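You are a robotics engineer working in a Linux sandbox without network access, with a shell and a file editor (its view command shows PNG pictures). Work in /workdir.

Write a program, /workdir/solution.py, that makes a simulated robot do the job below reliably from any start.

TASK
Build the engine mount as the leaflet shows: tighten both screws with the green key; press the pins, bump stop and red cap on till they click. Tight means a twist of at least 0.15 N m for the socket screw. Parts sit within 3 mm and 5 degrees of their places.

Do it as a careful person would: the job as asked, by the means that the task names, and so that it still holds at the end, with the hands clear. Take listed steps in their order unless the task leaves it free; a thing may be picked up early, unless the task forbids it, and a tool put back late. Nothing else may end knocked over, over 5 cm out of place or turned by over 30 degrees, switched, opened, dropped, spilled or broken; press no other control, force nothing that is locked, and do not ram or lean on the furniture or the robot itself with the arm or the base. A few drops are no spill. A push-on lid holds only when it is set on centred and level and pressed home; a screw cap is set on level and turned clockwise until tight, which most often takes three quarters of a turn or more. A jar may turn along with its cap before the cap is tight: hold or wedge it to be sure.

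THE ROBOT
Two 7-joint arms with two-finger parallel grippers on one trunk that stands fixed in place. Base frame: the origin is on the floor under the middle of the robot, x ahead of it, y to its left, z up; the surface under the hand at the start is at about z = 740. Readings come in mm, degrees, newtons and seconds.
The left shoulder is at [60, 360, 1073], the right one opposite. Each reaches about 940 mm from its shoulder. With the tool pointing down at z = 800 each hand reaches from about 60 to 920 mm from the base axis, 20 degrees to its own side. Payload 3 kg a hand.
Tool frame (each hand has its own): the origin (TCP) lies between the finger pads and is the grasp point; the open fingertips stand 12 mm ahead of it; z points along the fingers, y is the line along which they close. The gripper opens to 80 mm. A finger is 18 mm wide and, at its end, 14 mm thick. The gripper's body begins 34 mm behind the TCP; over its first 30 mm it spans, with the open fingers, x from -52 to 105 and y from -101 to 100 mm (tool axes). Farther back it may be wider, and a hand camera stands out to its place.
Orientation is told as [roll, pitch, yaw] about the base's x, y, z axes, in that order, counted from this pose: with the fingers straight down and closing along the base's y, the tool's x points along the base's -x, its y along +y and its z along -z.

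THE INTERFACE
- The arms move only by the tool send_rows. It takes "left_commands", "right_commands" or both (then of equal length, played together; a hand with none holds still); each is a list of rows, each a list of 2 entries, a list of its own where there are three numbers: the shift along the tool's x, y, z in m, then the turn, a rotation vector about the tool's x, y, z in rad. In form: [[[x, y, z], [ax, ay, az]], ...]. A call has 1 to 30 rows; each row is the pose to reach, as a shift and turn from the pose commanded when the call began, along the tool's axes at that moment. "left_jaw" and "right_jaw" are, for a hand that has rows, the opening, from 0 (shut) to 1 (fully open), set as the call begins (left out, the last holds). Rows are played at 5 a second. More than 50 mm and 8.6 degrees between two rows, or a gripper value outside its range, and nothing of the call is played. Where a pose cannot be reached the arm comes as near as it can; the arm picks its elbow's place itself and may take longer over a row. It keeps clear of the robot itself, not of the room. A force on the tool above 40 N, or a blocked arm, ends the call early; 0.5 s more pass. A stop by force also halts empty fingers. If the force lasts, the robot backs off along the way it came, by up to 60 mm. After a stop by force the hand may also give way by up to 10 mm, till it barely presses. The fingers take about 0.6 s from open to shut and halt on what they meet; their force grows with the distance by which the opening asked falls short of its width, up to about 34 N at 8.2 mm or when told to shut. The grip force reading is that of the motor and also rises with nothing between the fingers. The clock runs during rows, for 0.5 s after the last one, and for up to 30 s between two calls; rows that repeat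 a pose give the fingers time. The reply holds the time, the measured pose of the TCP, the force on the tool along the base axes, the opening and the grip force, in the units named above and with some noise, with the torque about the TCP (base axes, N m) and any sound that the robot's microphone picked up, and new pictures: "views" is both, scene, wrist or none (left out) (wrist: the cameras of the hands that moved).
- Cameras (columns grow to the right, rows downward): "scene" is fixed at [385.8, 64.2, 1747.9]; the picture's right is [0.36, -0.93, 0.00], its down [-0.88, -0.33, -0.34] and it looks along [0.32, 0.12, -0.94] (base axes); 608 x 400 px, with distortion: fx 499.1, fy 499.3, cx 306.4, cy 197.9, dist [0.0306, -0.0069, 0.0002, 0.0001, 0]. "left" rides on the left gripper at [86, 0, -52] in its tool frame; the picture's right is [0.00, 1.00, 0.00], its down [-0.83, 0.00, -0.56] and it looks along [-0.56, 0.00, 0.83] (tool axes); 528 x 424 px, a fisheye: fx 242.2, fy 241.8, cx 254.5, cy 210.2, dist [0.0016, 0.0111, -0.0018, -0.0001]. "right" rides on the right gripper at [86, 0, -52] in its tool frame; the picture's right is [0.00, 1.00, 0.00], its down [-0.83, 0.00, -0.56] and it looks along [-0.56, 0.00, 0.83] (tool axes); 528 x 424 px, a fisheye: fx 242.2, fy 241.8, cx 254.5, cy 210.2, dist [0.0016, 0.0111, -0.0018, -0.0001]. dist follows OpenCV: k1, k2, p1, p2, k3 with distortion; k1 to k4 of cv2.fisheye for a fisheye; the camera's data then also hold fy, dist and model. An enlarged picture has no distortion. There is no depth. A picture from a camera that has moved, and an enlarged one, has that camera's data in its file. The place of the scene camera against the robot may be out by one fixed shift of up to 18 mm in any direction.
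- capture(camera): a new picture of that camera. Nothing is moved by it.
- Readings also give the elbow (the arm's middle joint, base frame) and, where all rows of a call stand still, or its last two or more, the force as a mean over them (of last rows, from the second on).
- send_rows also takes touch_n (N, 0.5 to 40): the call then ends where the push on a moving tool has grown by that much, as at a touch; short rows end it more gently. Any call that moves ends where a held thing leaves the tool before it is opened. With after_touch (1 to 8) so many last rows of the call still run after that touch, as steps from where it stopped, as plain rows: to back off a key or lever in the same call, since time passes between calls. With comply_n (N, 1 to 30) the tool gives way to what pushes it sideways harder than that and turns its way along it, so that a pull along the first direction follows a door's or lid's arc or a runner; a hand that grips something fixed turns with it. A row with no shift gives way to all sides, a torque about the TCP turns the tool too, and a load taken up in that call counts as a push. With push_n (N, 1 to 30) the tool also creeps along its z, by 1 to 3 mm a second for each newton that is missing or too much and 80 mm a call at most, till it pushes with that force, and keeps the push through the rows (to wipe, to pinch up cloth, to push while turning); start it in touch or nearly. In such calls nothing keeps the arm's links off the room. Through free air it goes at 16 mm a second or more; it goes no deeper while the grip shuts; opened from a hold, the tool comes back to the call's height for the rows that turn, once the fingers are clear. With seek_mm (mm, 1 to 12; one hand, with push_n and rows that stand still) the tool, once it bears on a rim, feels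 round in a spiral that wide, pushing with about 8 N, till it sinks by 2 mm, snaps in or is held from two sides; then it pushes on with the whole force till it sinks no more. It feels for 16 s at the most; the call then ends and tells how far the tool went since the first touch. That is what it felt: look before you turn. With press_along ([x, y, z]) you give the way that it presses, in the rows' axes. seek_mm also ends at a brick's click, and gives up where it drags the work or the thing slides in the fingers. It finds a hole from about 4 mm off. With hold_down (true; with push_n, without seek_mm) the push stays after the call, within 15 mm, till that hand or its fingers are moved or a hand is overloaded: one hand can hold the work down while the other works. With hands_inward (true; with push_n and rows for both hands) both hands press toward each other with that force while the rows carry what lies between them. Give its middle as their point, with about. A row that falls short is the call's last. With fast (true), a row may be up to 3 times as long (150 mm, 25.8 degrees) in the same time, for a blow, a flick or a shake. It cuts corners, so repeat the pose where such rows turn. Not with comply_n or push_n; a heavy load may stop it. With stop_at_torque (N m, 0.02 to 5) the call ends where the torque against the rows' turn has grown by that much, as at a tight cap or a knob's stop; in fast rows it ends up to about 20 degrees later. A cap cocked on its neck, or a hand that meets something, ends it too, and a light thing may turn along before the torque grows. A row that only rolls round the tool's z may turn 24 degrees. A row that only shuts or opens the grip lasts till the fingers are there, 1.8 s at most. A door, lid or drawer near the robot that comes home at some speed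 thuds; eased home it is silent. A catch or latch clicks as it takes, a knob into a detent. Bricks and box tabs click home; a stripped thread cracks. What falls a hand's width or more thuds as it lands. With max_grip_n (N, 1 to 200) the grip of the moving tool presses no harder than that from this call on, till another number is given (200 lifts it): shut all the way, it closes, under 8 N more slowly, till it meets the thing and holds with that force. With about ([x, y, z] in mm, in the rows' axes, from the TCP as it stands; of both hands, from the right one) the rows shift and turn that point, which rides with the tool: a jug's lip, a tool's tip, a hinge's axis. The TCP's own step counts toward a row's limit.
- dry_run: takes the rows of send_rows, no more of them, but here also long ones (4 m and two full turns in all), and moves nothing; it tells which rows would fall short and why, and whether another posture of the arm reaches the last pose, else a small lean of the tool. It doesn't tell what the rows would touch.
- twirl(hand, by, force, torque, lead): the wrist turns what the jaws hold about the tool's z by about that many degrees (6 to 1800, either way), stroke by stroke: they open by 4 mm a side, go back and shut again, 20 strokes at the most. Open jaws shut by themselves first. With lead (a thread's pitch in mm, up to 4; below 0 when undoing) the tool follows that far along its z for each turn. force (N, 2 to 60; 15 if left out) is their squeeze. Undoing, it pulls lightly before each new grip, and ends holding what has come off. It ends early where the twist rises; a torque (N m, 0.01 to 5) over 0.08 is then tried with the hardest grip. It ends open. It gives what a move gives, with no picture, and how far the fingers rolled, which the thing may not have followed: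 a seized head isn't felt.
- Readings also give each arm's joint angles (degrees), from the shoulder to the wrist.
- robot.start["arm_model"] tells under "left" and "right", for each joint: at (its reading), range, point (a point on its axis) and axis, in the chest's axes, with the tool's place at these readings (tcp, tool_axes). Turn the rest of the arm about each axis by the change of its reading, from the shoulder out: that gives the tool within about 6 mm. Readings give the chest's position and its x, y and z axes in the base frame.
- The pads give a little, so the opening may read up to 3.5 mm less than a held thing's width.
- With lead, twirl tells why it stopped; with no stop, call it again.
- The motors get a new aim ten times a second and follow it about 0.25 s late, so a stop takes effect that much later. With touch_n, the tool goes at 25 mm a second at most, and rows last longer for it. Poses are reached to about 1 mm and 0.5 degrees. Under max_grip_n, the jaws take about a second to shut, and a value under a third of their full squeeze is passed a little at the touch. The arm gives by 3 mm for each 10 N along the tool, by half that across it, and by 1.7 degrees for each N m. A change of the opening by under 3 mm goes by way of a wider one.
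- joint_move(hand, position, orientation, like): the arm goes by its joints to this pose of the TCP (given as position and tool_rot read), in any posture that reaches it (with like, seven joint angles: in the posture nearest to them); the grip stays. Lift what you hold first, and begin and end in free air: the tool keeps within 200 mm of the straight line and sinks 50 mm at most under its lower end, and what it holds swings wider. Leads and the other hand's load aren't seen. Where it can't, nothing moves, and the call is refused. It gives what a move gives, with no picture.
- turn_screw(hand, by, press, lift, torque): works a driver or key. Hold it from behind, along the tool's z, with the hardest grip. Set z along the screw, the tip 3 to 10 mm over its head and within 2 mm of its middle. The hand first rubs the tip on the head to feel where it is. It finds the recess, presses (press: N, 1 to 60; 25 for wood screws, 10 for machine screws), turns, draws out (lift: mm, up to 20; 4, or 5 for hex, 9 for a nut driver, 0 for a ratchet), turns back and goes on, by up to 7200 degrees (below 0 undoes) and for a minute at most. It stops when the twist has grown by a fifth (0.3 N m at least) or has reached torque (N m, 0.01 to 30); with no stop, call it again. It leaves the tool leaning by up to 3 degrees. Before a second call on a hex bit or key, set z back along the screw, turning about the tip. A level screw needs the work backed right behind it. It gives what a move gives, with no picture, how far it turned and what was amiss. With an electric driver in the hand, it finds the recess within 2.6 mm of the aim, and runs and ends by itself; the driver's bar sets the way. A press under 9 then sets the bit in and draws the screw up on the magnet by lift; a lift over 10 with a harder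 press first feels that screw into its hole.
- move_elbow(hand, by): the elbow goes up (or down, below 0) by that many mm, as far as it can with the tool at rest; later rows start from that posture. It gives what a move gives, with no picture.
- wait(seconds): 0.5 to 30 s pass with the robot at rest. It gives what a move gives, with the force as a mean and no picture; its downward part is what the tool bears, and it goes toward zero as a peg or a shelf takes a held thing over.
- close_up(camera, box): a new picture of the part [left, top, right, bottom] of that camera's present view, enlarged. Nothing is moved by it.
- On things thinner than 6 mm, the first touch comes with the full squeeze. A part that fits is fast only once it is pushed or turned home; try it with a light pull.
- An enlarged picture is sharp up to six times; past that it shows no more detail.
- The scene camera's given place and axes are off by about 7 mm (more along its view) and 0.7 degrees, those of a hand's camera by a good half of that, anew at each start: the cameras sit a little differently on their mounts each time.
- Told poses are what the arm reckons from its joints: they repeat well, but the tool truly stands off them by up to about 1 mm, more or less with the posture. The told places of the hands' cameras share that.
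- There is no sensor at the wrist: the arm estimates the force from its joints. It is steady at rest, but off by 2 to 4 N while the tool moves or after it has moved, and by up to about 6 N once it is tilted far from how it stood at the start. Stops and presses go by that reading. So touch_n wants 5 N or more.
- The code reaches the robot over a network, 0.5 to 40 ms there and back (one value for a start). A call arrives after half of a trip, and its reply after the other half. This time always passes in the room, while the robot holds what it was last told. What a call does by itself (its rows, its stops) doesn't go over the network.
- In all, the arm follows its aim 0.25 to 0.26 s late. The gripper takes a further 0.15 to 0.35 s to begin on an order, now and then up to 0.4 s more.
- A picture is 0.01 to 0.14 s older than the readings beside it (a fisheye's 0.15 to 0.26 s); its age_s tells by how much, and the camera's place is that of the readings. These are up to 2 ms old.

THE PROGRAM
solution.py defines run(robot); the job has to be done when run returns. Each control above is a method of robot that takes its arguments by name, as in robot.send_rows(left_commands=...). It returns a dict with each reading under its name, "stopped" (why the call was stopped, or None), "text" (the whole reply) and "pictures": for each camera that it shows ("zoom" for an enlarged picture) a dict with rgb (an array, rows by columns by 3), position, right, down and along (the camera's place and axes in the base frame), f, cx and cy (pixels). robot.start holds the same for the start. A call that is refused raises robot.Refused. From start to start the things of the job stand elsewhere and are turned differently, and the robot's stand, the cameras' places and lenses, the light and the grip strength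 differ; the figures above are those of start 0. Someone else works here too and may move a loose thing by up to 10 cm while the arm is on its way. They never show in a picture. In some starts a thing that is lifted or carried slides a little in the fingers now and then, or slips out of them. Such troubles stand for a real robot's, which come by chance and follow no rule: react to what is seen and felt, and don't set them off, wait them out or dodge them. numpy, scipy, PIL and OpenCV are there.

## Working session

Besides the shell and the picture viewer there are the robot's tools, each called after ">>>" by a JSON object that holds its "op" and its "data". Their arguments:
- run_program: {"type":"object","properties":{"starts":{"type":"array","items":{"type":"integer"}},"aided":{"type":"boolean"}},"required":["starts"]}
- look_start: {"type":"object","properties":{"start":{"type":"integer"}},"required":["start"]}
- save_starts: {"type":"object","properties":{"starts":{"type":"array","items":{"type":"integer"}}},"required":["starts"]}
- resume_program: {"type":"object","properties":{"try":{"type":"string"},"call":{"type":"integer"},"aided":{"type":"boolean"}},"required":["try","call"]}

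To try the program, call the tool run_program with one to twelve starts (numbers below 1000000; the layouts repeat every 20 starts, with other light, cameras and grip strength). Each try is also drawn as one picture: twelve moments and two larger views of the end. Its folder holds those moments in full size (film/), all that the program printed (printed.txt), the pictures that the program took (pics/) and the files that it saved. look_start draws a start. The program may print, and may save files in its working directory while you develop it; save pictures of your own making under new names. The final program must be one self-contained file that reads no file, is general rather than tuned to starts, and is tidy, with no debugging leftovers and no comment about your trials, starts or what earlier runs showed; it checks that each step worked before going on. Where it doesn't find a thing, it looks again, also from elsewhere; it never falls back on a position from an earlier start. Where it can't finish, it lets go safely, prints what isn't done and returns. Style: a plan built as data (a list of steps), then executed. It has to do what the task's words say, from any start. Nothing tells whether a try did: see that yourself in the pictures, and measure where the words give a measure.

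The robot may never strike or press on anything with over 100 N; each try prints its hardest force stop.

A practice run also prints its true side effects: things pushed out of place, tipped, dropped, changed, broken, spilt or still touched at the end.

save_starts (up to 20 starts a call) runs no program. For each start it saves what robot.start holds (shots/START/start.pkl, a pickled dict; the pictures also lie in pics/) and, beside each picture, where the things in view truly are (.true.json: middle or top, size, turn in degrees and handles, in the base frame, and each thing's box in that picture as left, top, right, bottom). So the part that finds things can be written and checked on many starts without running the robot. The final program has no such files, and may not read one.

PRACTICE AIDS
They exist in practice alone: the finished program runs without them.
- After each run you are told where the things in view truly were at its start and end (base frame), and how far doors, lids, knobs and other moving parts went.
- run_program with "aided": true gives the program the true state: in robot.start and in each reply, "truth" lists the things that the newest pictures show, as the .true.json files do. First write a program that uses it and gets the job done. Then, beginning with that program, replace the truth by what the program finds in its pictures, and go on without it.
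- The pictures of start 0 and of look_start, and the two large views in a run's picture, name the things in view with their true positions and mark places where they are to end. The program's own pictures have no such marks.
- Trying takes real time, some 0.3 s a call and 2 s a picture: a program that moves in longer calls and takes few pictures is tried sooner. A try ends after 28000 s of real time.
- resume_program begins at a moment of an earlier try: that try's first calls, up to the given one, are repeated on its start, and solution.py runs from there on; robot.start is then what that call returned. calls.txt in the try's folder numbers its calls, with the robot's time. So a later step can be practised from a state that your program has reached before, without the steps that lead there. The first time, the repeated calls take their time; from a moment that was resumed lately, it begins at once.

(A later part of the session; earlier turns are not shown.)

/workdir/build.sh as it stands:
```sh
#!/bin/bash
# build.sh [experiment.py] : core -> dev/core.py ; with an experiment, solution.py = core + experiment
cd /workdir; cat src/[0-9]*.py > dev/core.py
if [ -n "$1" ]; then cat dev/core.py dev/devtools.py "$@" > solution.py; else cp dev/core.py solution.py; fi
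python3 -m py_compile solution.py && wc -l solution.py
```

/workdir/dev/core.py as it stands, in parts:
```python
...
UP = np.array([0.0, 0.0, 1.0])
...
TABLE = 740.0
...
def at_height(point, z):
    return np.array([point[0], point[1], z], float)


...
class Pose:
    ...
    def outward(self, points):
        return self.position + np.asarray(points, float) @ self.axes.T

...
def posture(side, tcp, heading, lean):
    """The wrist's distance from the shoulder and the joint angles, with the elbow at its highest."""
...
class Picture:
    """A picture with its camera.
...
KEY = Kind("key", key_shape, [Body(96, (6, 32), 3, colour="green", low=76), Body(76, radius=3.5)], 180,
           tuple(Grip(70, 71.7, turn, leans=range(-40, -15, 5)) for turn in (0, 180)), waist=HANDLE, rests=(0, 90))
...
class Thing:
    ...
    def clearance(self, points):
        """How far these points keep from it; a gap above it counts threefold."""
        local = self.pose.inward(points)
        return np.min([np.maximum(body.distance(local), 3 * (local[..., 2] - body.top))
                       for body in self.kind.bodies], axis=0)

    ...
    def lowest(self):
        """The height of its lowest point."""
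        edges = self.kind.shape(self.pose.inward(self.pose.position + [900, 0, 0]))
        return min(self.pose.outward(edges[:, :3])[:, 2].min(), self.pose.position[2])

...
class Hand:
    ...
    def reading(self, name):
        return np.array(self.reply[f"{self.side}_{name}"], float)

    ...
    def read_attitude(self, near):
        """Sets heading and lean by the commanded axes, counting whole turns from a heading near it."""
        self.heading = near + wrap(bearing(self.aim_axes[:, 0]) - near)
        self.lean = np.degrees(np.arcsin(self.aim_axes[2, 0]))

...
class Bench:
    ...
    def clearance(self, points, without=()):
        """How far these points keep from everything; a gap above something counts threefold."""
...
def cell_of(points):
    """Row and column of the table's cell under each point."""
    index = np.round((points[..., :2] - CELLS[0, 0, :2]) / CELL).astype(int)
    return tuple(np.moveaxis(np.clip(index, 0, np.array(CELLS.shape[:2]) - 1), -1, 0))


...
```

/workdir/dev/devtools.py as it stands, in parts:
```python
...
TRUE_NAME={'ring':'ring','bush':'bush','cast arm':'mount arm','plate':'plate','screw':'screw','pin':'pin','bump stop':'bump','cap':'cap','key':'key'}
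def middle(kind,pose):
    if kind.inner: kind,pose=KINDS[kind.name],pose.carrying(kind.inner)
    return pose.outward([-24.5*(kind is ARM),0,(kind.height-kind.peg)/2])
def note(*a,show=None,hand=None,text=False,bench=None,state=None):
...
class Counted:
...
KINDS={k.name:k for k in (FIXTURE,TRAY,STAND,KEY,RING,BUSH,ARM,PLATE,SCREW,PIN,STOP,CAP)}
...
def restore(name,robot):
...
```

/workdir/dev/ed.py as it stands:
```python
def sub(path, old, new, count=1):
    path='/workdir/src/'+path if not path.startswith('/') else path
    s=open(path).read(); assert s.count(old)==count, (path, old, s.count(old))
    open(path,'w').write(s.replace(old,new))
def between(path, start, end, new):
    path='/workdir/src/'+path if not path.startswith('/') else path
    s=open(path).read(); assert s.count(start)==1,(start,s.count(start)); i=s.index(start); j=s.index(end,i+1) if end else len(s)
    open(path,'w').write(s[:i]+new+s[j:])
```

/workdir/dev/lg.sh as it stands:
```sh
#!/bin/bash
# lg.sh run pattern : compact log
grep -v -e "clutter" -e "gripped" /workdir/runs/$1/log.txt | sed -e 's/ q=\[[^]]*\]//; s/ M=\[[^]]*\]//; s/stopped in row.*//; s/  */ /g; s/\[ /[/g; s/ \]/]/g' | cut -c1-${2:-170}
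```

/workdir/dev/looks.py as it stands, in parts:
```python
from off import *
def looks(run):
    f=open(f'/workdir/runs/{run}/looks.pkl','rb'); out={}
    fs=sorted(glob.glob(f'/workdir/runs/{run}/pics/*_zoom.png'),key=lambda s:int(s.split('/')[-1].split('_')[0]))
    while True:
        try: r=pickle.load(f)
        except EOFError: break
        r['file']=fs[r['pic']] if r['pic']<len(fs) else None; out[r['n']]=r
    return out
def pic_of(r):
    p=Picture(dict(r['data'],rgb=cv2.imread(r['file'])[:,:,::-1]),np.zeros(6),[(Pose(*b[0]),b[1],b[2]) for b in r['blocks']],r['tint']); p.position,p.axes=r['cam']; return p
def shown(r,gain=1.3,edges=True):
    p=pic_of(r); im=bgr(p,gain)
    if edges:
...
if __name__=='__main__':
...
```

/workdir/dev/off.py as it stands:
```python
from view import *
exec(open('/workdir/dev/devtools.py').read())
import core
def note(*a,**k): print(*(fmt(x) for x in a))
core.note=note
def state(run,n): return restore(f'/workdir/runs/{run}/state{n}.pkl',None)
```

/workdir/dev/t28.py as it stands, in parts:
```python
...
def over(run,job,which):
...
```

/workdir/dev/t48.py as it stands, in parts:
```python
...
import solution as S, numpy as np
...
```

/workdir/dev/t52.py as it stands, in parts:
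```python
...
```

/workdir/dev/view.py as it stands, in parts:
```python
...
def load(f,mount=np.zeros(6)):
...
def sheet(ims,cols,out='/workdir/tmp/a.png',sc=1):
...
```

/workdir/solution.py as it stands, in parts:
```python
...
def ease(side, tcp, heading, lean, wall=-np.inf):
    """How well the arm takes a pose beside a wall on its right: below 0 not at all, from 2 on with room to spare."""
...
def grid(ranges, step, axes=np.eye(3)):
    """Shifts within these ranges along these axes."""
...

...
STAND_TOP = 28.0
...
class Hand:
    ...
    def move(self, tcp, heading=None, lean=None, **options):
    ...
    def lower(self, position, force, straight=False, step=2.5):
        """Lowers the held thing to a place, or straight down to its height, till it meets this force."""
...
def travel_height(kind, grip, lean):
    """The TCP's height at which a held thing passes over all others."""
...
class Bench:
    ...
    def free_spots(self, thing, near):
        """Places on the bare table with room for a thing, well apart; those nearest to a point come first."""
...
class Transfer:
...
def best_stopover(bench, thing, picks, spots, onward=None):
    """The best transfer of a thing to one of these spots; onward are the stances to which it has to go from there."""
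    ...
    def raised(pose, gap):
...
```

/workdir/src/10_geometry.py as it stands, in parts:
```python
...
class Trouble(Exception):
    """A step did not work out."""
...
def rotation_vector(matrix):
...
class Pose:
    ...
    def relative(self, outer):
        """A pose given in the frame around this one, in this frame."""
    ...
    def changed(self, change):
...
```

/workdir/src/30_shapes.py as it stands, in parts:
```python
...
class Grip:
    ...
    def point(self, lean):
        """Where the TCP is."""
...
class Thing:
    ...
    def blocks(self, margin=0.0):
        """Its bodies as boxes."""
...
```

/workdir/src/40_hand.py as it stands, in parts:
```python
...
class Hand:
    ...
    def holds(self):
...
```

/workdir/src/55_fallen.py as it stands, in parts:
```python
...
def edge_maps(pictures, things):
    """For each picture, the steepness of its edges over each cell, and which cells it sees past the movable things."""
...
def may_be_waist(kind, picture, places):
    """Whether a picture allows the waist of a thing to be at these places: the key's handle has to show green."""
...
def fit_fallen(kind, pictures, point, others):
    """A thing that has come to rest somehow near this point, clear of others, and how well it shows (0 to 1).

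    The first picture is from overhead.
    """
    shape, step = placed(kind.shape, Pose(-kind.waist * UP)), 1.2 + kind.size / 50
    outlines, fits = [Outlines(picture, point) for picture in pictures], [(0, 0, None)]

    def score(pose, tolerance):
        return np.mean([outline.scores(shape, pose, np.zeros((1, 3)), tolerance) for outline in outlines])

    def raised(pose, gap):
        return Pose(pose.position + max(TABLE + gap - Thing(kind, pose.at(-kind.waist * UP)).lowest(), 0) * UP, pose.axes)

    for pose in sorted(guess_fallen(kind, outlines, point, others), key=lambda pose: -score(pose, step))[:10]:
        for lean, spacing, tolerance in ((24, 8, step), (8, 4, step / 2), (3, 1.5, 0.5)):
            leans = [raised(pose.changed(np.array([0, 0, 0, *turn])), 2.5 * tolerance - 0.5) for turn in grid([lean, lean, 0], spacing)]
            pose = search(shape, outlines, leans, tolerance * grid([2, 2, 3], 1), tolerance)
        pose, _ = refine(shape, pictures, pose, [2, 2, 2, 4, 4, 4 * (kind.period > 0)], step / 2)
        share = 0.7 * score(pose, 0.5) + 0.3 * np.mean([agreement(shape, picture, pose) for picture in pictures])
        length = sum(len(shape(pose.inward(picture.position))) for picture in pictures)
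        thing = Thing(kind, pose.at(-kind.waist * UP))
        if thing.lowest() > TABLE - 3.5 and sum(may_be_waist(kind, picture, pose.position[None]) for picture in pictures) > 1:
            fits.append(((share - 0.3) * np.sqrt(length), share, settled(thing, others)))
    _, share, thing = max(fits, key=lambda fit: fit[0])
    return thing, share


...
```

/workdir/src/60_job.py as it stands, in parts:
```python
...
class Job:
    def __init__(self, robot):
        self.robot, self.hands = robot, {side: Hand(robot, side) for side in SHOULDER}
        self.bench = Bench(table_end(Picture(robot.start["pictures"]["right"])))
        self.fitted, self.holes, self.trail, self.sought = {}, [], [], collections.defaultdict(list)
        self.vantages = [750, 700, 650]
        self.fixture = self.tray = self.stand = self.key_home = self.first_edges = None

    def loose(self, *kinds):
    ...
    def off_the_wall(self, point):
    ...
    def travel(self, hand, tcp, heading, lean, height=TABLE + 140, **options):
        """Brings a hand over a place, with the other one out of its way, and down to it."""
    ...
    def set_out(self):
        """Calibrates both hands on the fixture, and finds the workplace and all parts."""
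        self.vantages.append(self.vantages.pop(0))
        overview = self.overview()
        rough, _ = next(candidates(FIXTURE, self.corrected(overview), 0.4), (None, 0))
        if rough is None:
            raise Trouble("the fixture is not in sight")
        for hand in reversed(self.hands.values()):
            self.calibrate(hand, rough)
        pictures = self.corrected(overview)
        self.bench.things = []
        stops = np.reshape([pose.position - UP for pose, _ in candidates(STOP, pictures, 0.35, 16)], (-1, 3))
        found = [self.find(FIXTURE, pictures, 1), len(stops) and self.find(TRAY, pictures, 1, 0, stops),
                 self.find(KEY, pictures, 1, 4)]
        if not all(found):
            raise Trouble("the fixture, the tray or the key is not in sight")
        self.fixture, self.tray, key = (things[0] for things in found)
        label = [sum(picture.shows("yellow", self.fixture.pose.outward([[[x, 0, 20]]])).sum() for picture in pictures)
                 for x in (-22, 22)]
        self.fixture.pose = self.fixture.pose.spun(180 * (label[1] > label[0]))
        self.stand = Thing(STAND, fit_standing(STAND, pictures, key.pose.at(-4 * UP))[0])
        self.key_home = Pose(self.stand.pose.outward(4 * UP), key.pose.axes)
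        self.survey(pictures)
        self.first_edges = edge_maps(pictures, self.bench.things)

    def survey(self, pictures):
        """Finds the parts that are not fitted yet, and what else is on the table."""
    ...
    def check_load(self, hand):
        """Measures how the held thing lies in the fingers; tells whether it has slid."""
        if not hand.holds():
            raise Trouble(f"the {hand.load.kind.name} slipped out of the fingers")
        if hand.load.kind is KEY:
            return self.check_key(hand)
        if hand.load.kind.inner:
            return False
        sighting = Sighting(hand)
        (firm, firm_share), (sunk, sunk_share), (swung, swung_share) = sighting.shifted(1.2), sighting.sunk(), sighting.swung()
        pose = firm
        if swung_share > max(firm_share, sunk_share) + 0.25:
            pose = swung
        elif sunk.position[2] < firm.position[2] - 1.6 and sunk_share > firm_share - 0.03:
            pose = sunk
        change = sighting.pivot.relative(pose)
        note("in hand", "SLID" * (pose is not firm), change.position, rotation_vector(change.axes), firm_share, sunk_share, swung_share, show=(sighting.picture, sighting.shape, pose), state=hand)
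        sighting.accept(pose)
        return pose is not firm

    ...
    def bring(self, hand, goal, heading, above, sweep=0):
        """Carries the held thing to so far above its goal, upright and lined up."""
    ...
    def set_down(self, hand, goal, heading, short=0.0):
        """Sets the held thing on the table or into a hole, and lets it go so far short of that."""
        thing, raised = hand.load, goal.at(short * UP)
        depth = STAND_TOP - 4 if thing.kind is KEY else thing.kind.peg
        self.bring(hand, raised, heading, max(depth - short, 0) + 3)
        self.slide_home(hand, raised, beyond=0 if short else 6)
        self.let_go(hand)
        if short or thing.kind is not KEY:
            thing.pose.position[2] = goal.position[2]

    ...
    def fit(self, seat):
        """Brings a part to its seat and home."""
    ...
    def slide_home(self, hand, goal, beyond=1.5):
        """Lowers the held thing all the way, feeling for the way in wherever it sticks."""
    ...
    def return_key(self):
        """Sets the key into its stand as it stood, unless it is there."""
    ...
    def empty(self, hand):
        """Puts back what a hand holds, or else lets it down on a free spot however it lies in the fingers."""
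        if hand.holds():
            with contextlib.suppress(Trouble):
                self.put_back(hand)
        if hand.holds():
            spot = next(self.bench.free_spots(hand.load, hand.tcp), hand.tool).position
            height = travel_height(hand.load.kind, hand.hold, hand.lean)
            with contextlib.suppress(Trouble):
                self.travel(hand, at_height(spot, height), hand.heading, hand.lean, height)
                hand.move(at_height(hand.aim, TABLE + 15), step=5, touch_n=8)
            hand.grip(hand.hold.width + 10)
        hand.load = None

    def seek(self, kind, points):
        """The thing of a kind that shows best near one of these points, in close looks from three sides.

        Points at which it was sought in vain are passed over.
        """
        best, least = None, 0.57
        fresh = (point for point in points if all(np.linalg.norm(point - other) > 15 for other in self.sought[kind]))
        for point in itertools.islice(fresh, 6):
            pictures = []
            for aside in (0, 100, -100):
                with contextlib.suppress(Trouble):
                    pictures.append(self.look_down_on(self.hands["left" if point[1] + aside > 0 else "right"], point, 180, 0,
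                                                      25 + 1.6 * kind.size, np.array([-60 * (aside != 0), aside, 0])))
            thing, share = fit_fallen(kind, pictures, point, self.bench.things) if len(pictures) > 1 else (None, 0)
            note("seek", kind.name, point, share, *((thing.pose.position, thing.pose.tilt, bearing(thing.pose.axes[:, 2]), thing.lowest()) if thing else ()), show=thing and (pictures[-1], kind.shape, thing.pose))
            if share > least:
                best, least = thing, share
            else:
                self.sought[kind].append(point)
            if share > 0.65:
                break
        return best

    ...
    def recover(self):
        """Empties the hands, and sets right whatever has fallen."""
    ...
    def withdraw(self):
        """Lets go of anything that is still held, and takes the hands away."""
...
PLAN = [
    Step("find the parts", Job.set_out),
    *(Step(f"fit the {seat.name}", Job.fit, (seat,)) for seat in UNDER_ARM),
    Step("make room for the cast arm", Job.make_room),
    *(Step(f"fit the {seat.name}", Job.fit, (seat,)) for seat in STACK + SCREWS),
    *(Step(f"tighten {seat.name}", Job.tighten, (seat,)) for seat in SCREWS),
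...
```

```bash
cd /workdir && for r in 49 51; do dev/lg.sh 041_start$r 150 | grep -E "tray screw" | head -4; done; dev/lg.sh 041_start52 170 | sed -n '/\[199\]/,/\[244\]/p' | head -12; cd dev; python3 - <<'E'
from looks import *
L=looks('041_start52'); M=looks('041_start53'); N=looks('041_start51')
sheet([shown(L[17]),shown(M[13]),shown(N[5])],3,sc=.8)
E
```

```text
[72] tray screw 0.77[714.23 -240.94] 0.61[714.16 -284.85] 0.16[763.38 -284.85]
[116] tray screw 0.55[714.06 -240.9] 0.19[713.03 -284.2] 0.14[763.33 -284.44]
[205] tray screw 0.65[714.18 -241.01] 0.18[763.51 -285.02] 0.16[713.32 -283.46]
[283] tray screw 0.64[715.12 -285.95] 0.18[763.57 -284.83] 0.14[715.79 -243.92]
[72] tray screw 0.77[714.34 -190.54] 0.67[714.32 -234.48] 0.18[714.47 -278.29]
[116] tray screw 0.64[714.24 -190.73] 0.17[713.14 -233.44] 0.15[764.78 -234.98]
[223] tray screw 0.65[715.19 -234.47] 0.16[763.7 -234.59] 0.16[715.46 -193.55]
[289] tray screw 0.71[715.14 -190.03] 0.17[713.14 -233.4] 0.15[763.58 -234.2]
[199] felt [0.7 0.5 -0.1] | p=[817.6 35.1 837.8] F=[0.3 -2. -1.8] w=11.6 the right tool went since the : [0.8, 0.5, -0.2] 
[199] TROUBLE in drop key the screw doesn't go down
[200] STOP 
[225] found cast arm 2 0.66[669.89 -7.88] 0.17[649.08 475.89]
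[225] found plate 2 0.77[600.71 -249.41] 0.10[607.44 -185.4]
[225] found ring 8 0.86[722.42 242.34] 0.85[757.12 332.29] 0.81[578.97 140.93] 0.57[656.16 84.48] 0.15[762.85 410.07]
[225] found bush 90 0.59[722.82 109.61] 0.47[798.46 225.09] 0.14[774.5 655.67]
[225] found cap 1 0.87[912.64 204.67]
[231] tray bump stop 0.91[761.6 -190.26] 0.10[762.08 -277.42] 0.09[712.89 -190.82]
[231] tray screw 0.58[712.98 -234.82] 0.22[762.98 -234.17] 0.17[714.98 -193.4]
[231] tray pin 0.59[761.76 -234.24] 0.40[713.96 -278.21] 0.10[716.33 -192.99]
[244] seek screw [776. -25.5 750.] 0.37 [770.39 -27.21 786.74] 102.98 156.72 778.80 #15
```

View /workdir/tmp/a.png

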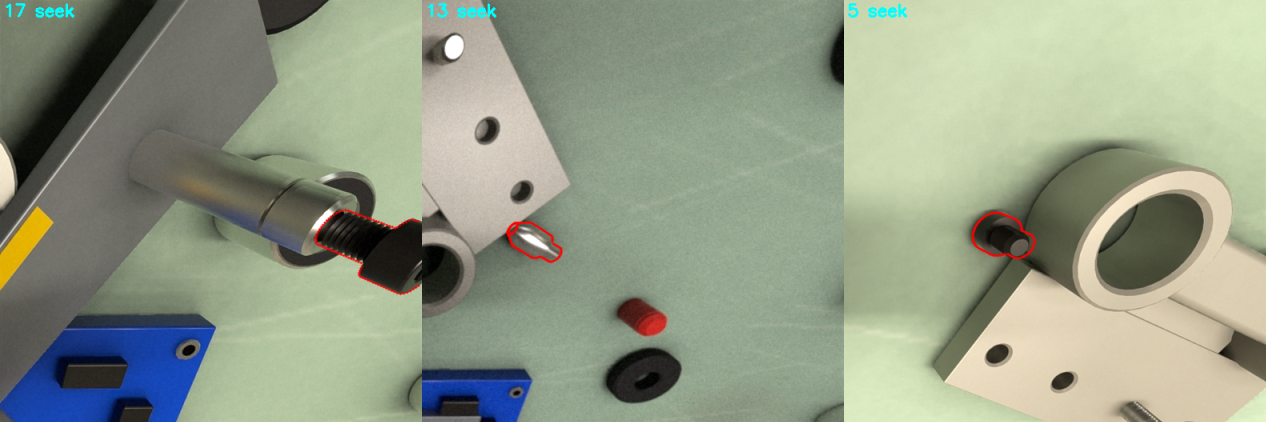

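```bash
cd /workdir/dev && cat > t53.py <<'E'
from looks import *
import re
R=[]
for d in sorted(glob.glob('/workdir/runs/03[6-9]_*')+glob.glob('/workdir/runs/04[01]_*')):
    run=d.split('/')[-1]
    try: L=looks(run); job=state(run,1)
    except Exception: continue
    fixed=[job.fixture,job.tray,job.stand]; seen=set()
    for l in open(d+'/log.txt',errors='ignore'):
        m=re.match(r'\[\d+\] seek (\D+) \[(.*?)\] (\S+) .* (\S+) #(\d+)',l)
        if not m or int(m[5]) not in L: continue
        r=L[int(m[5])]; k=KINDS[m[1]]; pose=Pose(*r['pose']); c=middle(k,pose)
        if r['truth'] is None: continue
        T=[np.linalg.norm(t['centre']-c) for t in r['truth'] if TRUE_NAME[k.name] in t['name'] and 'centre' in t and 'stand' not in t['name']]
        key=(k.name,tuple((c/8).round()))
        if key in seen: continue
        seen.add(key)
        w=pose.outward(k.waist*UP); room=min(t.clearance(at_height(w,740)[None])[0] for t in fixed); cl=job.bench.clutter[cell_of(w)]
        R.append((k.name,float(m[3]),min(T,default=99)<7,abs(float(m[4])-740)<.1,room,cl,run,c.round()))
for op in (True,False):
  for tr in (True,False):
    S=sorted([r for r in R if r[2]==tr and (r[3] and r[4]>3 and r[5]==0)==op],key=lambda r:r[1])
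    print('open',op,'true',tr,len(S),[f'{r[0][:3]}{r[1]:.2f}' for r in (S[:14] if tr else S[-14:])])
print([(r[0],r[1],r[6],r[7]) for r in R if not r[2] and r[3] and r[4]>3 and r[5]==0 and r[1]>.46])
E
python3 t53.py
```

```text
open True true True 125 ['pin0.48', 'pin0.53', 'pin0.54', 'pin0.60', 'scr0.60', 'pin0.63', 'pin0.65', 'pin0.67', 'pin0.67', 'scr0.67', 'pin0.69', 'bus0.71', 'bus0.72', 'bus0.73']
open True true False 19 ['bus0.42', 'pin0.42', 'pin0.42', 'pin0.43', 'key0.54', 'key0.56', 'key0.57', 'key0.58', 'key0.59', 'key0.59', 'pla0.60', 'key0.60', 'key0.63', 'key0.67']
open False true True 21 ['pla0.62', 'pin0.63', 'pin0.64', 'key0.68', 'key0.73', 'scr0.73', 'scr0.74', 'rin0.75', 'key0.76', 'scr0.77', 'rin0.77', 'scr0.77', 'scr0.77', 'cas0.77']
open False true False 106 ['key0.60', 'key0.60', 'key0.60', 'bus0.60', 'key0.61', 'cas0.61', 'key0.62', 'pin0.62', 'cap0.63', 'scr0.63', 'scr0.63', 'scr0.66', 'pla0.86', 'pla0.87']
[('plate', 0.6, '040_start77', array([ 943., -194.,  759.])), ('key', 0.6, '040_start77', array([ 944., -201.,  747.])), ('key', 0.63, '040_start77', array([ 941., -200.,  749.])), ('key', 0.67, '040_start77', array([ 941., -204.,  753.])), ('key', 0.54, '040_start85', array([ 919., -194.,  766.])), ('key', 0.56, '040_start85', array([ 919., -195.,  754.])), ('key', 0.59, '040_start85', array([ 858., -149.,  775.])), ('key', 0.58, '040_start85', array([ 853., -152.,  764.])), ('key', 0.59, '040_start85', array([ 859., -147.,  777.])), ('key', 0.57, '040_start85', array([ 853., -155.,  765.]))]
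```

```bash
cd /workdir && cat > tmp/e.py <<'E'
import sys; sys.path.insert(0,'/workdir/dev')
from ed import *
sub('55_fallen.py','''        if thing.lowest() > TABLE - 3.5 and sum(may_be_waist(kind, picture, pose.position[None]) for picture in pictures) > 1:
''','''        known = any(other.kind is kind and other.clearance(pose.position[None] * [1, 1, 0])[0] < -2 for other in others)
        if not known and thing.lowest() > TABLE - 3.5 and sum(may_be_waist(kind, view, pose.position[None]) for view in pictures) > 1:
''')
sub('60_job.py','self.key_home = self.first_edges = None','self.key_home = self.first_edges = self.scenery = None')
sub('60_job.py','''        self.first_edges = edge_maps(pictures, self.bench.things)
''','''        self.first_edges = edge_maps(pictures, self.bench.things)
        self.scenery = replace(self.bench, things=[self.fixture, self.tray, self.stand])
''')
sub('60_job.py','''        Points at which it was sought in vain are passed over.
''','''        Points at which it was sought in vain are passed over. On the open table a fainter outline will do for a small part.
''')
sub('60_job.py','''            if share > least:
                best, least = thing, share
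''','''            if thing and kind.size < 25 and thing.lowest() < TABLE + 0.1:
                share += 0.1 * (self.scenery.clearance(at_height(thing.pose.position, TABLE + 2)[None])[0] > 3)
            if share > least:
                best, least = thing, share
''')
E
python3 tmp/e.py && cp runs/040_start76/state12.pkl tmp/s76.pkl && cp runs/040_start76/state1.pkl tmp/s76_1.pkl && cat > dev/e27.py <<'E'
def run(robot):
    job=restore('/workdir/tmp/s76.pkl',Counted(robot)); first=restore('/workdir/tmp/s76_1.pkl',None); NCALL[0]=504
    job.scenery=replace(first.bench,things=[job.fixture,job.tray,job.stand])
    job.bench.things=[t for t in job.bench.things if t.kind is not KEY]; job.trail=[np.array([855,-278,750.])]
    for h in job.hands.values():
        h.reply=robot.start; h.aim,h.aim_axes=h.tcp,h.axes; h.load=None; h.lens=Picture(robot.start['pictures'][h.side]).data if h.side in robot.start.get('pictures',{}) else h.lens
        h.read_attitude(180)
        h.heading=min((h.heading+k for k in (-360,0,360)),key=lambda c:abs(posture(h.side,h.tcp,c,h.lean)[1][6]-h.reading('joint angles')[6]))
    for attempt in range(2):
        try:
            job.recover()
            if job.loose(KEY): job.return_key(); print('recovered',job.loose(KEY)[0].pose.position); break
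        except (Trouble,robot.Refused) as e: note('TROUBLE',e); print(e)
    job.withdraw()
E
./build.sh dev/e27.py; sed -n 500,506p runs/040_start76/calls.txt
```

```text
2431 solution.py
500 948.9 s send_rows
501 950.0 s send_rows
502 952.5 s send_rows
503 953.9 s wait
504 953.9 s close_up
505 956.6 s send_rows
506 958.5 s send_rows
```

>>> {"op": "resume_program", "data": {"try": "040_start76", "call": 504, "aided": true}}

```text
start 76: the program ran to its end; ended at 1555 s after 241 calls; force stops 0; side effects: none; picture: runs/042_start76/film.png
truly, at the start (base frame, mm): rubber ring middle [723.0, 207.0, 745.0], turned 143.0 degrees; rubber ring middle [915.0, 171.0, 745.0], turned -43.0 degrees; rubber ring middle [754.0, 56.0, 745.0], turned -119.0 degrees; rubber ring middle [622.0, 85.0, 745.0], turned 145.0 degrees; mount bush middle [742.0, -94.0, 756.0], turned -21.0 degrees; mount bush middle [692.0, 133.0, 756.0], turned -29.0 degrees; cast mount arm middle [630.0, -116.0, 756.0], turned -10.0 degrees; ribbed top plate middle [619.0, -371.0, 748.0], turned -153.0 degrees; socket screw middle [714.0, -291.0, 754.0], turned -90.0 degrees; socket screw middle [714.0, -335.0, 754.0], turned -90.0 degrees; locating pin middle [714.0, -379.0, 761.0], turned -90.0 degrees; locating pin middle [762.0, -335.0, 761.0], turned -90.0 degrees; orange bump stop middle [762.0, -291.0, 761.0], turned -90.0 degrees; red thread cap middle [634.0, 15.0, 750.0], turned -167.0 degrees; green plug middle [770.0, 333.0, 763.0], turned 90.0 degrees; green plug middle [770.0, 387.0, 763.0], turned 90.0 degrees
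truly, at the end (base frame, mm): rubber ring middle [818.0, -155.0, 807.0], turned -55.0 degrees; rubber ring middle [819.0, -65.0, 807.0], turned -33.0 degrees; rubber ring middle [818.0, -65.0, 765.0], turned -128.0 degrees; rubber ring middle [818.0, -155.0, 765.0], turned -25.0 degrees; mount bush middle [819.0, -65.0, 786.0], turned -10.0 degrees; mount bush middle [818.0, -155.0, 786.0], turned -79.0 degrees; cast mount arm middle [794.0, -110.0, 786.0], turned -90.0 degrees; ribbed top plate middle [818.0, -110.0, 821.0], turned 90.0 degrees; socket screw middle [819.0, -65.0, 822.0], turned -3.0 degrees; socket screw middle [819.0, -155.0, 822.0], turned 0.0 degrees; locating pin middle [714.0, -379.0, 761.0], turned -90.0 degrees; locating pin middle [762.0, -335.0, 761.0], turned -90.0 degrees; orange bump stop middle [762.0, -291.0, 761.0], turned -90.0 degrees; red thread cap middle [634.0, 15.0, 750.0], turned -167.0 degrees; red plug middle [770.0, 443.0, 763.0], turned 90.0 degrees; red plug middle [770.0, 497.0, 763.0], turned 90.0 degrees
the key doesn't go down
recovered [ 858.44 -330.93  743.37]
```

```bash
cd /workdir; dev/lg.sh 042_start76 190 | grep -v -e "found" -e "tray " | head -70
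```

```text
[539] seek key [803. -258. 750.] 0.86 [892.89 -249.64 755.63] 88.56 176.07 743.06 #2
[539] turnover key 0.57 <r c251 t15 w24 tip1.5 turn75 0.97> <r c210 t15 w24 tip1.5 turn75 0.99> 0.00 (array([623.13, -159.13, 741.11]), False)
[543] pick key <r c251 t15 w24 tip1.5 turn75 0.97> [807.87 -243. 749.79] [0.75 0.75 0.] 0.72 0.00 #3
[548] reference [2.77 -0.6 -0.] 0.11 #4 TRUE [12.38 7.33 0.4] tilt 90 vs 1
[553] lowered True [3.47 2.09 10.17] | p=[609.8 -172.9 760.4] F=[-0.4 -0.7 0.5] w=19.3 
[554] felt [1. -3. -0.5] | p=[610.8 -175.9 759.9] F=[2.9 -0.3 8.7] w=19.3 the right tool went since the : [0.5, -2.9, -0.1]
[556] lowered True [2.34 1.36 9.18] | p=[609. -173.9 759.5] F=[-0.5 -1.1 -0.2] w=19.3 
[557] felt [-0.3 -2.5 0.1] | p=[608.7 -176.4 759.6] F=[2.5 -0.2 5.6] w=19.3 the right tool went since the : [0.0, -3.1, 0.0]
[559] lowered True [0.57 0.41 9.48] | p=[607.1 -174.8 759.7] F=[2.8 -1.1 -0.1] w=19.3 
[560] felt [0.3 2.2 -0.3] | p=[607.4 -172.6 759.4] F=[0.1 -0.1 6.4] w=19.3 the right tool went since the : [-0.5, 1.1, 0.0]
[562] lowered True [0.45 1.2 9.05] | p=[607. -174.1 759.2] F=[1.9 1.8 0.] w=19.3 
[563] felt [0.4 0.3 -0.2] | p=[607.4 -173.8 759.] F=[2. 0.1 4.2] w=19.3 the right tool went since the : [0.1, 1.3, 0.0]
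[564] lowered True [1.02 0.32 9.44] | p=[607.4 -174.7 759.7] F=[1.8 0.1 1.1] w=19.3 
[565] felt [1.9 5.3 -0.3] | p=[609.3 -169.4 759.4] F=[-0.5 0.7 9.3] w=19.3 the right tool went since the : [2.1, 5.4, 0.0]
[566] TROUBLE the key doesn't go down
[570] lowered True [0.11 0.29 9.31] | p=[606.4 -174.7 759.5] F=[1.2 -1.9 -0.6] w=19.3 
[571] felt [0.3 -3. -0.1] | p=[606.7 -177.7 759.4] F=[4. 0.3 8.7] w=19.3 the right tool went since the : [-0.2, -3.1, 0.0]
[573] lowered True [-1.09 -0.16 9.25] | p=[605.5 -175.5 759.4] F=[0.9 -0.3 -0.1] w=19.3 
[574] felt [0.8 -2.4 -0.1] | p=[606.3 -177.9 759.3] F=[2.9 1.4 7.9] w=19.3 the right tool went since the : [0.7, -2.7, 0.0]
[576] lowered True [-2.13 -1.17 9.22] | p=[604.1 -176.1 759.4] F=[1.4 0.1 1.5] w=19.3 
[577] felt [1.6 0.8 -0.2] | p=[605.7 -175.3 759.2] F=[1. 0.6 7.8] w=19.3 the right tool went since the : [1.0, 0.5, 0.0]
[578] lowered True [-1.17 -1.53 9.2] | p=[605.4 -176.8 759.4] F=[2.2 -0.4 0.2] w=19.3 
[579] felt [0.7 -0.1 -0.1] | p=[606.1 -176.9 759.3] F=[0.5 1.3 6.5] w=19.3 the right tool went since the : [1.0, -0.2, -0.1]
[580] lowered True [0.37 -2.42 8.95] | p=[606.7 -177.4 759.2] F=[3. -2. -0.2] w=19.3 
[581] felt [-5.1 2.4 0.2] | p=[601.6 -175. 759.4] F=[0.1 -2.5 5.7] w=19.3 the right tool went since the : [-4.5, 2.3, 0.0]
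[584] SHORT 86.22 | p=[687.5 50.9 875.1] F=[1.9 0.9 0.7] w=19.3 right hand out of reach, appro: row 8 (row 8: the arm is stretched; shor
[585] SOUND heard thud
[625] seek key [702.5 51. 750.] 0.90 [741.89 -18.14 747.36] 88.76 116.04 740.00 #6
[625] turnover key 0.80 <l c116 t10 w70 tip1.5 turn0 0.99> <l c135 t10 w70 tip1.5 turn0 0.99> 0.00 (array([611.13, -63.13, 741.1]), False)
[631] pick key <l c116 t10 w70 tip1.5 turn0 0.99> [703.39 61.11 741.22] [-0.75 2. 0.] 0.66 0.00 #7
[636] reference [-1.26 0.34 -0.] 0.65 #8 TRUE [-1.28 0.32 -0.12] tilt 90 vs 0
[640] lowered True [1.14 -0.68 6.23] | p=[611.3 -63. 756.6] F=[-1.5 1.3 1.2] w=69.5 
[641] let go | p=[611.3 -63. 756.6] F=[-1.9 1.4 1.2] w=80.0 
[681] seek key [612.27 -63.81 751.1] 0.91 [673.07 -126.16 747.87] 89.04 135.10 740.00 #10
[681] turnover key 0.75 <r c315 t50 w70 tip1.5 turn180 0.98> <r c240 t-40 w70 tip1.5 turn180 1.00> 0.00 (array([714.08, -291.52, 744.]), True)
[685] pick key <r c315 t50 w70 tip1.5 turn180 0.98> [612.41 -65.21 741.31] [0.25 0.25 0.] 0.92 0.00 #11
[690] reference [0.38 0.31 0.] 0.93 #12 TRUE [-0.24 0.6 -0.24] tilt 90 vs 0
[695] in hand 0 [-1.46 0.32 0.26] 0.84 0.99 #13 TRUE [-0.71 -0.24 0.88] tilt 0 vs 0
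[697] lowered True [0.35 -0.7 4.64] | p=[710. -299.3 832.2] F=[1.6 -0.8 -0.1] w=69.5 
[698] let go | p=[710. -299.3 832.2] F=[1.9 -0.4 -0.7] w=80.0 
[699] carry key 1.15 [858.5 -331.4 744.] <r c240 t-20 w70 tip71.7 turn180 0.99> <r c180 t-20 w70 tip71.7 turn180 0.99>
[704] pick key <r c240 t-20 w70 tip71.7 turn180 0.99> [714.19 -292.95 743.4] [-0.23 -0.73 0.75] 0.88 0.66 #14
[712] in hand 0 [-1.11 -1.21 -0.9] 1.13 0.98 #15 TRUE [-0.85 -1.72 -0.8] tilt 1 vs 0
[714] lowered False [-0.06 0.46 5.37] | p=[857.6 -332.1 830.1] F=[0.4 -0.4 6.6] w=69.8 
[715] let go | p=[857.6 -332. 830.1] F=[3.4 0.2 -1.5] w=80.0 
```

```bash
cd /workdir && cat > tmp/e.py <<'E'
import sys; sys.path.insert(0,'/workdir/dev')
from ed import *
sub('60_job.py','''        depth = STAND_TOP - 4 if thing.kind is KEY else thing.kind.peg
        self.bring(hand, raised, heading, max(depth - short, 0) + 3)
        self.slide_home(hand, raised, beyond=0 if short else 6)
''','''        depth, beyond = STAND_TOP - 4 if thing.kind is KEY else thing.kind.peg, 0 if short else 6
        if thing.kind.inner:
            self.bring(hand, raised, heading, 18)
            hand.lower(raised.position - beyond * UP, 8)
        else:
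            self.bring(hand, raised, heading, max(depth - short, 0) + 3)
            self.slide_home(hand, raised, beyond)
''')
sub('60_job.py','''            spot = next(self.bench.free_spots(hand.load, hand.tcp), hand.tool).position
            height = travel_height(hand.load.kind, hand.hold, hand.lean)
            with contextlib.suppress(Trouble):
                self.travel(hand, at_height(spot, height), hand.heading, hand.lean, height)
                hand.move(at_height(hand.aim, TABLE + 15), step=5, touch_n=8)
''','''            height = travel_height(hand.load.kind, hand.hold, hand.lean)
            tcps = (at_height(spot.position, height) for spot in self.bench.free_spots(hand.load, hand.tcp))
            tcp = next((tcp for tcp in tcps if ease(hand.side, tcp, hand.heading, hand.lean, self.bench.wall) > 0.3), hand.aim)
            with contextlib.suppress(Trouble):
                self.travel(hand, tcp, hand.heading, hand.lean, height)
            hand.move(at_height(hand.aim, TABLE + 15), step=5, touch_n=8)
''')
E
python3 tmp/e.py && cat > dev/strip.py <<'E'
"""src -> final solution.py without the note(...) lines; lists what is then unused."""
import ast,glob,re,builtins
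src=''.join(open(f).read() for f in sorted(glob.glob('/workdir/src/[0-9]*.py')))
lines=[l for l in src.splitlines(True) if not re.match(r'\s*note\(',l)]
out=''.join(lines); tree=ast.parse(out); assert 'note(' not in out
open('/workdir/solution.py','w').write(out); print(len(lines),'lines; longest',max(map(len,lines)),'; over 130:',sum(len(l)>131 for l in lines))
for f in ast.walk(tree):
    if isinstance(f,ast.FunctionDef):
        st={n.id for n in ast.walk(f) if isinstance(n,ast.Name) and isinstance(n.ctx,ast.Store)}|{a.arg for a in f.args.args}
        ld={n.id for n in ast.walk(f) if isinstance(n,ast.Name) and isinstance(n.ctx,ast.Load)}
        u=st-ld-{'_','self'}
        if u: print('unused in',f.name,u)
words=re.findall(r'\w+',out)
for n in ast.walk(tree):
    names=[n.name] if isinstance(n,(ast.FunctionDef,ast.ClassDef)) else [t.id for t in n.targets if isinstance(t,ast.Name)] if isinstance(n,ast.Assign) else [n.attr] if isinstance(n,ast.Attribute) and isinstance(n.ctx,ast.Store) else [a.asname or a.name.split('.')[0] for a in n.names] if isinstance(n,(ast.Import,ast.ImportFrom)) else []
    for name in names:
        if words.count(name)<2 and name not in('run','__init__'): print('never used',name)
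E
python3 dev/strip.py; head -5 solution.py; awk 'length>131{print NR": "length}' solution.py | tr '\n' ' '
```

```text
2290 lines; longest 171 ; over 130: 12
unused in fixture_shape {'eye'}
unused in finger_shape {'eye'}
unused in tray_shape {'eye'}
unused in stand_shape {'eye'}
unused in post_shape {'eye'}
unused in stud_shape {'eye'}
unused in hole_shape {'eye'}
unused in bore_shape {'eye'}
unused in check_load {'change'}
import collections
import contextlib
import itertools
from dataclasses import dataclass, field, replace
from functools import cached_property
746: 140 979: 134 1388: 136 1395: 134 1413: 170 1576: 134 1579: 135 1586: 133 1588: 150 1890: 138 2267: 136 
```

```bash
cd /workdir && awk 'length>131{print NR": "$0}' solution.py
```

```text
746:         return np.vstack([pose.outward(np.mgrid[low[0]:high[0]:8j, low[1]:high[1]:12j, :1].reshape(3, -1).T + (low[2] - self.kind.peg) * UP)
979:         return self.fit(swings, grid([7, 0.8, 7], 0.8, self.pivot.axes), 1.0, [2, 1, 2, *np.maximum(self.looseness, [0, 4, 0])], None)
1388:             leans = [raised(pose.changed(np.array([0, 0, 0, *turn])), 2.5 * tolerance - 0.5) for turn in grid([lean, lean, 0], spacing)]
1395:         if not known and thing.lowest() > TABLE - 3.5 and sum(may_be_waist(kind, view, pose.position[None]) for view in pictures) > 1:
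1413:     grips = [Grip(width, tip, turn, 0.03 * tip + 0.002 * width, leans=range(-35, 55, 5)) for width, turn in sorted(ways) for tip in (1.5, 3, depth - 2, depth) if tip > 1]
1576:         self.trail = sorted((at_height(point, TABLE + 10) for point in path[::4]), key=lambda point: np.linalg.norm(point - hand.tcp))
1579:             raise Trouble(f"the {hand.load.kind.name} " + ("was stopped on its way" if hand.holds() else "slipped out of the fingers"))
1586:         share, turn, tilt = np.array(list(itertools.product((1, 0.8, 0.6, 0.3, 0, -0.5, -1), range(-90, 91, 15), (0, 10, 20, 30)))).T
1588:         tcps = at_height(self.off_the_wall(point + beside), max(TABLE + 140, point[2] + 45)) - share[:, None] * (axes @ hand.camera_place) * [1, 1, 0]
1890:             stopovers = [best_stopover(self.bench, thing, picks[thing], self.bench.free_spots(thing, goal.position - [130, 0, 0]), places)
2267: SCREWS = [Seat(f"screw {number}", SCREW, post + (POST_TOP + 5) * UP, [(hole_shape, 0 * UP)], SCREW.peg, Job.start_thread, 7, bore_shape)
```

```bash
cd /workdir && cat > tmp/e.py <<'E'
import sys; sys.path.insert(0,'/workdir/dev')
from ed import *
sub('10_geometry.py','import collections\n','''"""Builds the engine mount: rings, bushes, cast arm, plate and screws, then pins, bump stop and cap.

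Things are found by colour and fitted as edge models in the pictures of the hands' cameras. PLAN, at the end, lists the
steps; each checks its own result, and after any trouble the table is looked over and whatever fell is set right.
Lengths are in mm and angles in degrees, in the base frame unless told otherwise.
"""
import collections
''')
sub('30_shapes.py','''        return np.vstack([pose.outward(np.mgrid[low[0]:high[0]:8j, low[1]:high[1]:12j, :1].reshape(3, -1).T + (low[2] - self.kind.peg) * UP)
                          for pose, low, high in self.blocks()])
''','''        shares = np.mgrid[0:1:8j, 0:1:12j, :1].reshape(3, -1).T
        return np.vstack([pose.outward(low + shares * (high - low) - self.kind.peg * UP) for pose, low, high in self.blocks()])
''')
sub('40_hand.py','''        return self.fit(swings, grid([7, 0.8, 7], 0.8, self.pivot.axes), 1.0, [2, 1, 2, *np.maximum(self.looseness, [0, 4, 0])], None)
''','''        doubt = [2, 1, 2, *np.maximum(self.looseness, [0, 4, 0])]
        return self.fit(swings, grid([7, 0.8, 7], 0.8, self.pivot.axes), 1.0, doubt, None)
''')
sub('55_fallen.py','''            leans = [raised(pose.changed(np.array([0, 0, 0, *turn])), 2.5 * tolerance - 0.5) for turn in grid([lean, lean, 0], spacing)]
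''','''            leans = [raised(pose.changed(np.array([0, 0, 0, *turn])), 2.5 * tolerance - 0.5)
                     for turn in grid([lean, lean, 0], spacing)]
''')
sub('55_fallen.py','''        if not known and thing.lowest() > TABLE - 3.5 and sum(may_be_waist(kind, view, pose.position[None]) for view in pictures) > 1:
''','''        allowed = sum(may_be_waist(kind, picture, pose.position[None]) for picture in pictures) > 1
        if allowed and not known and thing.lowest() > TABLE - 3.5:
''')
sub('55_fallen.py','''leans=range(-35, 55, 5)) for width, turn in sorted(ways)''','''leans=range(-35, 55, 5))
             for width, turn in sorted(ways)''')
sub('60_job.py','''        self.trail = sorted((at_height(point, TABLE + 10) for point in path[::4]), key=lambda point: np.linalg.norm(point - hand.tcp))
''','''        passed = (at_height(point, TABLE + 10) for point in path[::4])
        self.trail = sorted(passed, key=lambda point: np.linalg.norm(point - hand.tcp))
''')
sub('60_job.py','''            raise Trouble(f"the {hand.load.kind.name} " + ("was stopped on its way" if hand.holds() else "slipped out of the fingers"))
''','''            mishap = "was stopped on its way" if hand.holds() else "slipped out of the fingers"
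            raise Trouble(f"the {hand.load.kind.name} {mishap}")
''')
sub('60_job.py','''        share, turn, tilt = np.array(list(itertools.product((1, 0.8, 0.6, 0.3, 0, -0.5, -1), range(-90, 91, 15), (0, 10, 20, 30)))).T
''','''        choices = itertools.product((1, 0.8, 0.6, 0.3, 0, -0.5, -1), range(-90, 91, 15), (0, 10, 20, 30))
        share, turn, tilt = np.array(list(choices)).T
''')
sub('60_job.py','''        tcps = at_height(self.off_the_wall(point + beside), max(TABLE + 140, point[2] + 45)) - share[:, None] * (axes @ hand.camera_place) * [1, 1, 0]
''','''        overhead = at_height(self.off_the_wall(point + beside), max(TABLE + 140, point[2] + 45))
        tcps = overhead - share[:, None] * (axes @ hand.camera_place) * [1, 1, 0]
''')
sub('60_job.py','''            stopovers = [best_stopover(self.bench, thing, picks[thing], self.bench.free_spots(thing, goal.position - [130, 0, 0]), places)
''','''            front = goal.position - [130, 0, 0]
            stopovers = [best_stopover(self.bench, thing, picks[thing], self.bench.free_spots(thing, front), places)
''')
sub('60_job.py','''SCREW.peg, Job.start_thread, 7, bore_shape)
          for number''','''SCREW.peg,
               Job.start_thread, 7, bore_shape) for number''')
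sub('60_job.py','''        change = sighting.pivot.relative(pose)
        note("in hand", "SLID" * (pose is not firm), change.position, rotation_vector(change.axes),''','''        note("in hand", "SLID" * (pose is not firm), sighting.pivot.relative(pose).position, rotation_vector(sighting.pivot.relative(pose).axes),''')
E
python3 tmp/e.py && ./build.sh dev/full.py && (cd dev && python3 t48.py 2>&1 | tail -5; python3 t52.py | cut -c1-120 | head -3) ; python3 dev/strip.py | grep -v "{'eye'}"; grep -n "#" solution.py | grep -v -- "-----" ; cp -r src bak/src_l; cp solution.py bak/final_1.py
```

```text
2438 solution.py
Traceback (most recent call last):
  File "/workdir/dev/t48.py", line 13, in <module>
    m=Mock(); j=S.restore('/workdir/runs/037_start30/state13.pkl',m); h=m.h=j.key_holder(); S.RNG[0]=np.random.default_rng(3); S.JOB[0]=j
                                                                                            ^^^^^
AttributeError: module 'solution' has no attribute 'RNG'. Did you mean: 'RING'?
040_start72 screw [747. 153. 746.] 88 135 ->0.38 <l c135 t-30 w13 tip3 turn0 0.64> <l c0 t60 w13 tip3 turn0 0.63> 8.0 (a
040_start71 screw [ 694. -118.  748.] 177 75 ->0.35 <l c180 t-35 w13 tip3 turn0 0.97> <l c45 t55 w13 tip3 turn0 0.99> 16
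040_start71 screw [ 603. -113.  746.] 90 45 ->0.58 <r c225 t45 w13 tip3 turn180 0.99> <r c290 t-45 w13 tip3 turn180 0.99
2304 lines; longest 132 ; over 130: 1
204:# The logarithms of red and of blue over green, less those of the table top.
330:# A shape is a function of the eye's place that gives its visible edge points: rows of (point, tangent, sign).
331:# Outlines run anticlockwise as seen; sign +1 means brighter outside, -1 brighter inside, 0 either.
490:# Each thing has its origin in the middle of the face that it rests on; x runs across a long thing, y along it.
714:    # Round an eye the hand reaches farther; one fingertip rests on the deck, so that the arm can't sag.
```

>>> {"op": "run_program", "data": {"starts": [112,115]}}

```text
start 112: the program ran to its end; ended at 1734 s after 970 calls; force stops 0; side effects: none; picture: runs/043_start112/film.png
truly, at the start (base frame, mm): rubber ring middle [579.0, 140.0, 745.0], turned -18.0 degrees; rubber ring middle [659.0, 83.0, 745.0], turned -107.0 degrees; rubber ring middle [723.0, 242.0, 745.0], turned 177.0 degrees; rubber ring middle [758.0, 331.0, 745.0], turned -36.0 degrees; mount bush middle [800.0, 224.0, 756.0], turned 0.0 degrees; mount bush middle [723.0, 109.0, 756.0], turned -164.0 degrees; cast mount arm middle [671.0, -33.0, 756.0], turned 2.0 degrees; ribbed top plate middle [601.0, -250.0, 748.0], turned 84.0 degrees; socket screw middle [714.0, -191.0, 754.0], turned -90.0 degrees; socket screw middle [714.0, -235.0, 754.0], turned -90.0 degrees; locating pin middle [714.0, -279.0, 761.0], turned -90.0 degrees; locating pin middle [762.0, -235.0, 761.0], turned -90.0 degrees; orange bump stop middle [762.0, -191.0, 761.0], turned -90.0 degrees; red thread cap middle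 [914.0, 203.0, 750.0], turned -65.0 degrees; green t-handle key middle [858.0, -230.0, 792.0], turned -90.0 degrees
truly, at the end (base frame, mm): rubber ring middle [818.0, -55.0, 765.0], turned -138.0 degrees; rubber ring middle [819.0, 35.0, 765.0], turned -178.0 degrees; rubber ring middle [818.0, 35.0, 807.0], turned 107.0 degrees; rubber ring middle [818.0, -55.0, 807.0], turned -126.0 degrees; mount bush middle [818.0, -55.0, 786.0], turned -81.0 degrees; mount bush middle [819.0, 35.0, 786.0], turned 148.0 degrees; cast mount arm middle [794.0, -10.0, 786.0], turned -90.0 degrees; ribbed top plate middle [818.0, -11.0, 821.0], turned -91.0 degrees; socket screw middle [818.0, 35.0, 815.0], turned -163.0 degrees; socket screw middle [818.0, -55.0, 815.0], turned 47.0 degrees; locating pin middle [765.0, -58.0, 787.0], turned 80.0 degrees; locating pin middle [766.0, 38.0, 787.0], turned -59.0 degrees; orange bump stop middle [765.0, 6.0, 788.0], turned 80.0 degrees; red thread cap middle [765.0, -28.0, 793.0], turned -134.0 degrees; green plug middle [770.0, 433.0, 763.0], turned 90.0 degrees; green plug middle [770.0, 487.0, 763.0], turned 90.0 degrees
the engine mount is built

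start 115: the program ran to its end; ended at 1721 s after 946 calls; force stops 0; side effects: none; picture: runs/043_start115/film.png
truly, at the start (base frame, mm): rubber ring middle [598.0, 244.0, 745.0], turned 45.0 degrees; rubber ring middle [728.0, 184.0, 745.0], turned -94.0 degrees; rubber ring middle [706.0, 304.0, 745.0], turned 122.0 degrees; rubber ring middle [659.0, 120.0, 745.0], turned 56.0 degrees; mount bush middle [837.0, 222.0, 756.0], turned 101.0 degrees; mount bush middle [834.0, 151.0, 756.0], turned -70.0 degrees; cast mount arm middle [669.0, -21.0, 756.0], turned -127.0 degrees; ribbed top plate middle [822.0, -365.0, 748.0], turned 19.0 degrees; socket screw middle [714.0, -191.0, 754.0], turned -90.0 degrees; socket screw middle [714.0, -235.0, 754.0], turned -90.0 degrees; locating pin middle [714.0, -279.0, 761.0], turned -90.0 degrees; locating pin middle [762.0, -235.0, 761.0], turned -90.0 degrees; orange bump stop middle [762.0, -191.0, 761.0], turned -90.0 degrees; red thread cap middle [589.0, -171.0, 750.0], turned 168.0 degrees; green t-handle key middle [858.0, -230.0, 792.0], turned -90.0 degrees; green plug middle [770.0, 433.0, 763.0], turned 90.0 degrees
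truly, at the end (base frame, mm): rubber ring middle [818.0, -55.0, 807.0], turned -45.0 degrees; rubber ring middle [818.0, 35.0, 765.0], turned -165.0 degrees; rubber ring middle [819.0, 35.0, 807.0], turned 41.0 degrees; rubber ring middle [818.0, -55.0, 765.0], turned -65.0 degrees; mount bush middle [818.0, -55.0, 786.0], turned 29.0 degrees; mount bush middle [819.0, 35.0, 786.0], turned -101.0 degrees; cast mount arm middle [793.0, -9.0, 786.0], turned -91.0 degrees; ribbed top plate middle [818.0, -10.0, 821.0], turned 90.0 degrees; socket screw middle [818.0, 35.0, 815.0], turned 159.0 degrees; socket screw middle [818.0, -55.0, 815.0], turned 68.0 degrees; locating pin middle [764.0, -57.0, 787.0], turned 110.0 degrees; locating pin middle [766.0, 39.0, 787.0], turned -59.0 degrees; orange bump stop middle [765.0, 7.0, 788.0], turned 100.0 degrees; red thread cap middle [764.0, -27.0, 793.0], turned -12.0 degrees; green plug middle [770.0, 433.0, 763.0], turned 90.0 degrees; green plug middle [770.0, 487.0, 763.0], turned 90.0 degrees
the engine mount is built
```

```bash
cd /workdir; for r in 112 115; do cat runs/043_start$r/printed.txt; ls -l --time-style=full-iso runs/043_start$r/pics | awk 'NR>1{print $7}' | sort | sed -n '1p;$p'; done; uptime
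```

```text
the engine mount is built
00:00:00.000000000
00:00:00.000000000
the engine mount is built
00:00:00.000000000
00:00:00.000000000
 13:54:29 up 19:11,  0 users,  load average: 0.16, 0.07, 0.08
```

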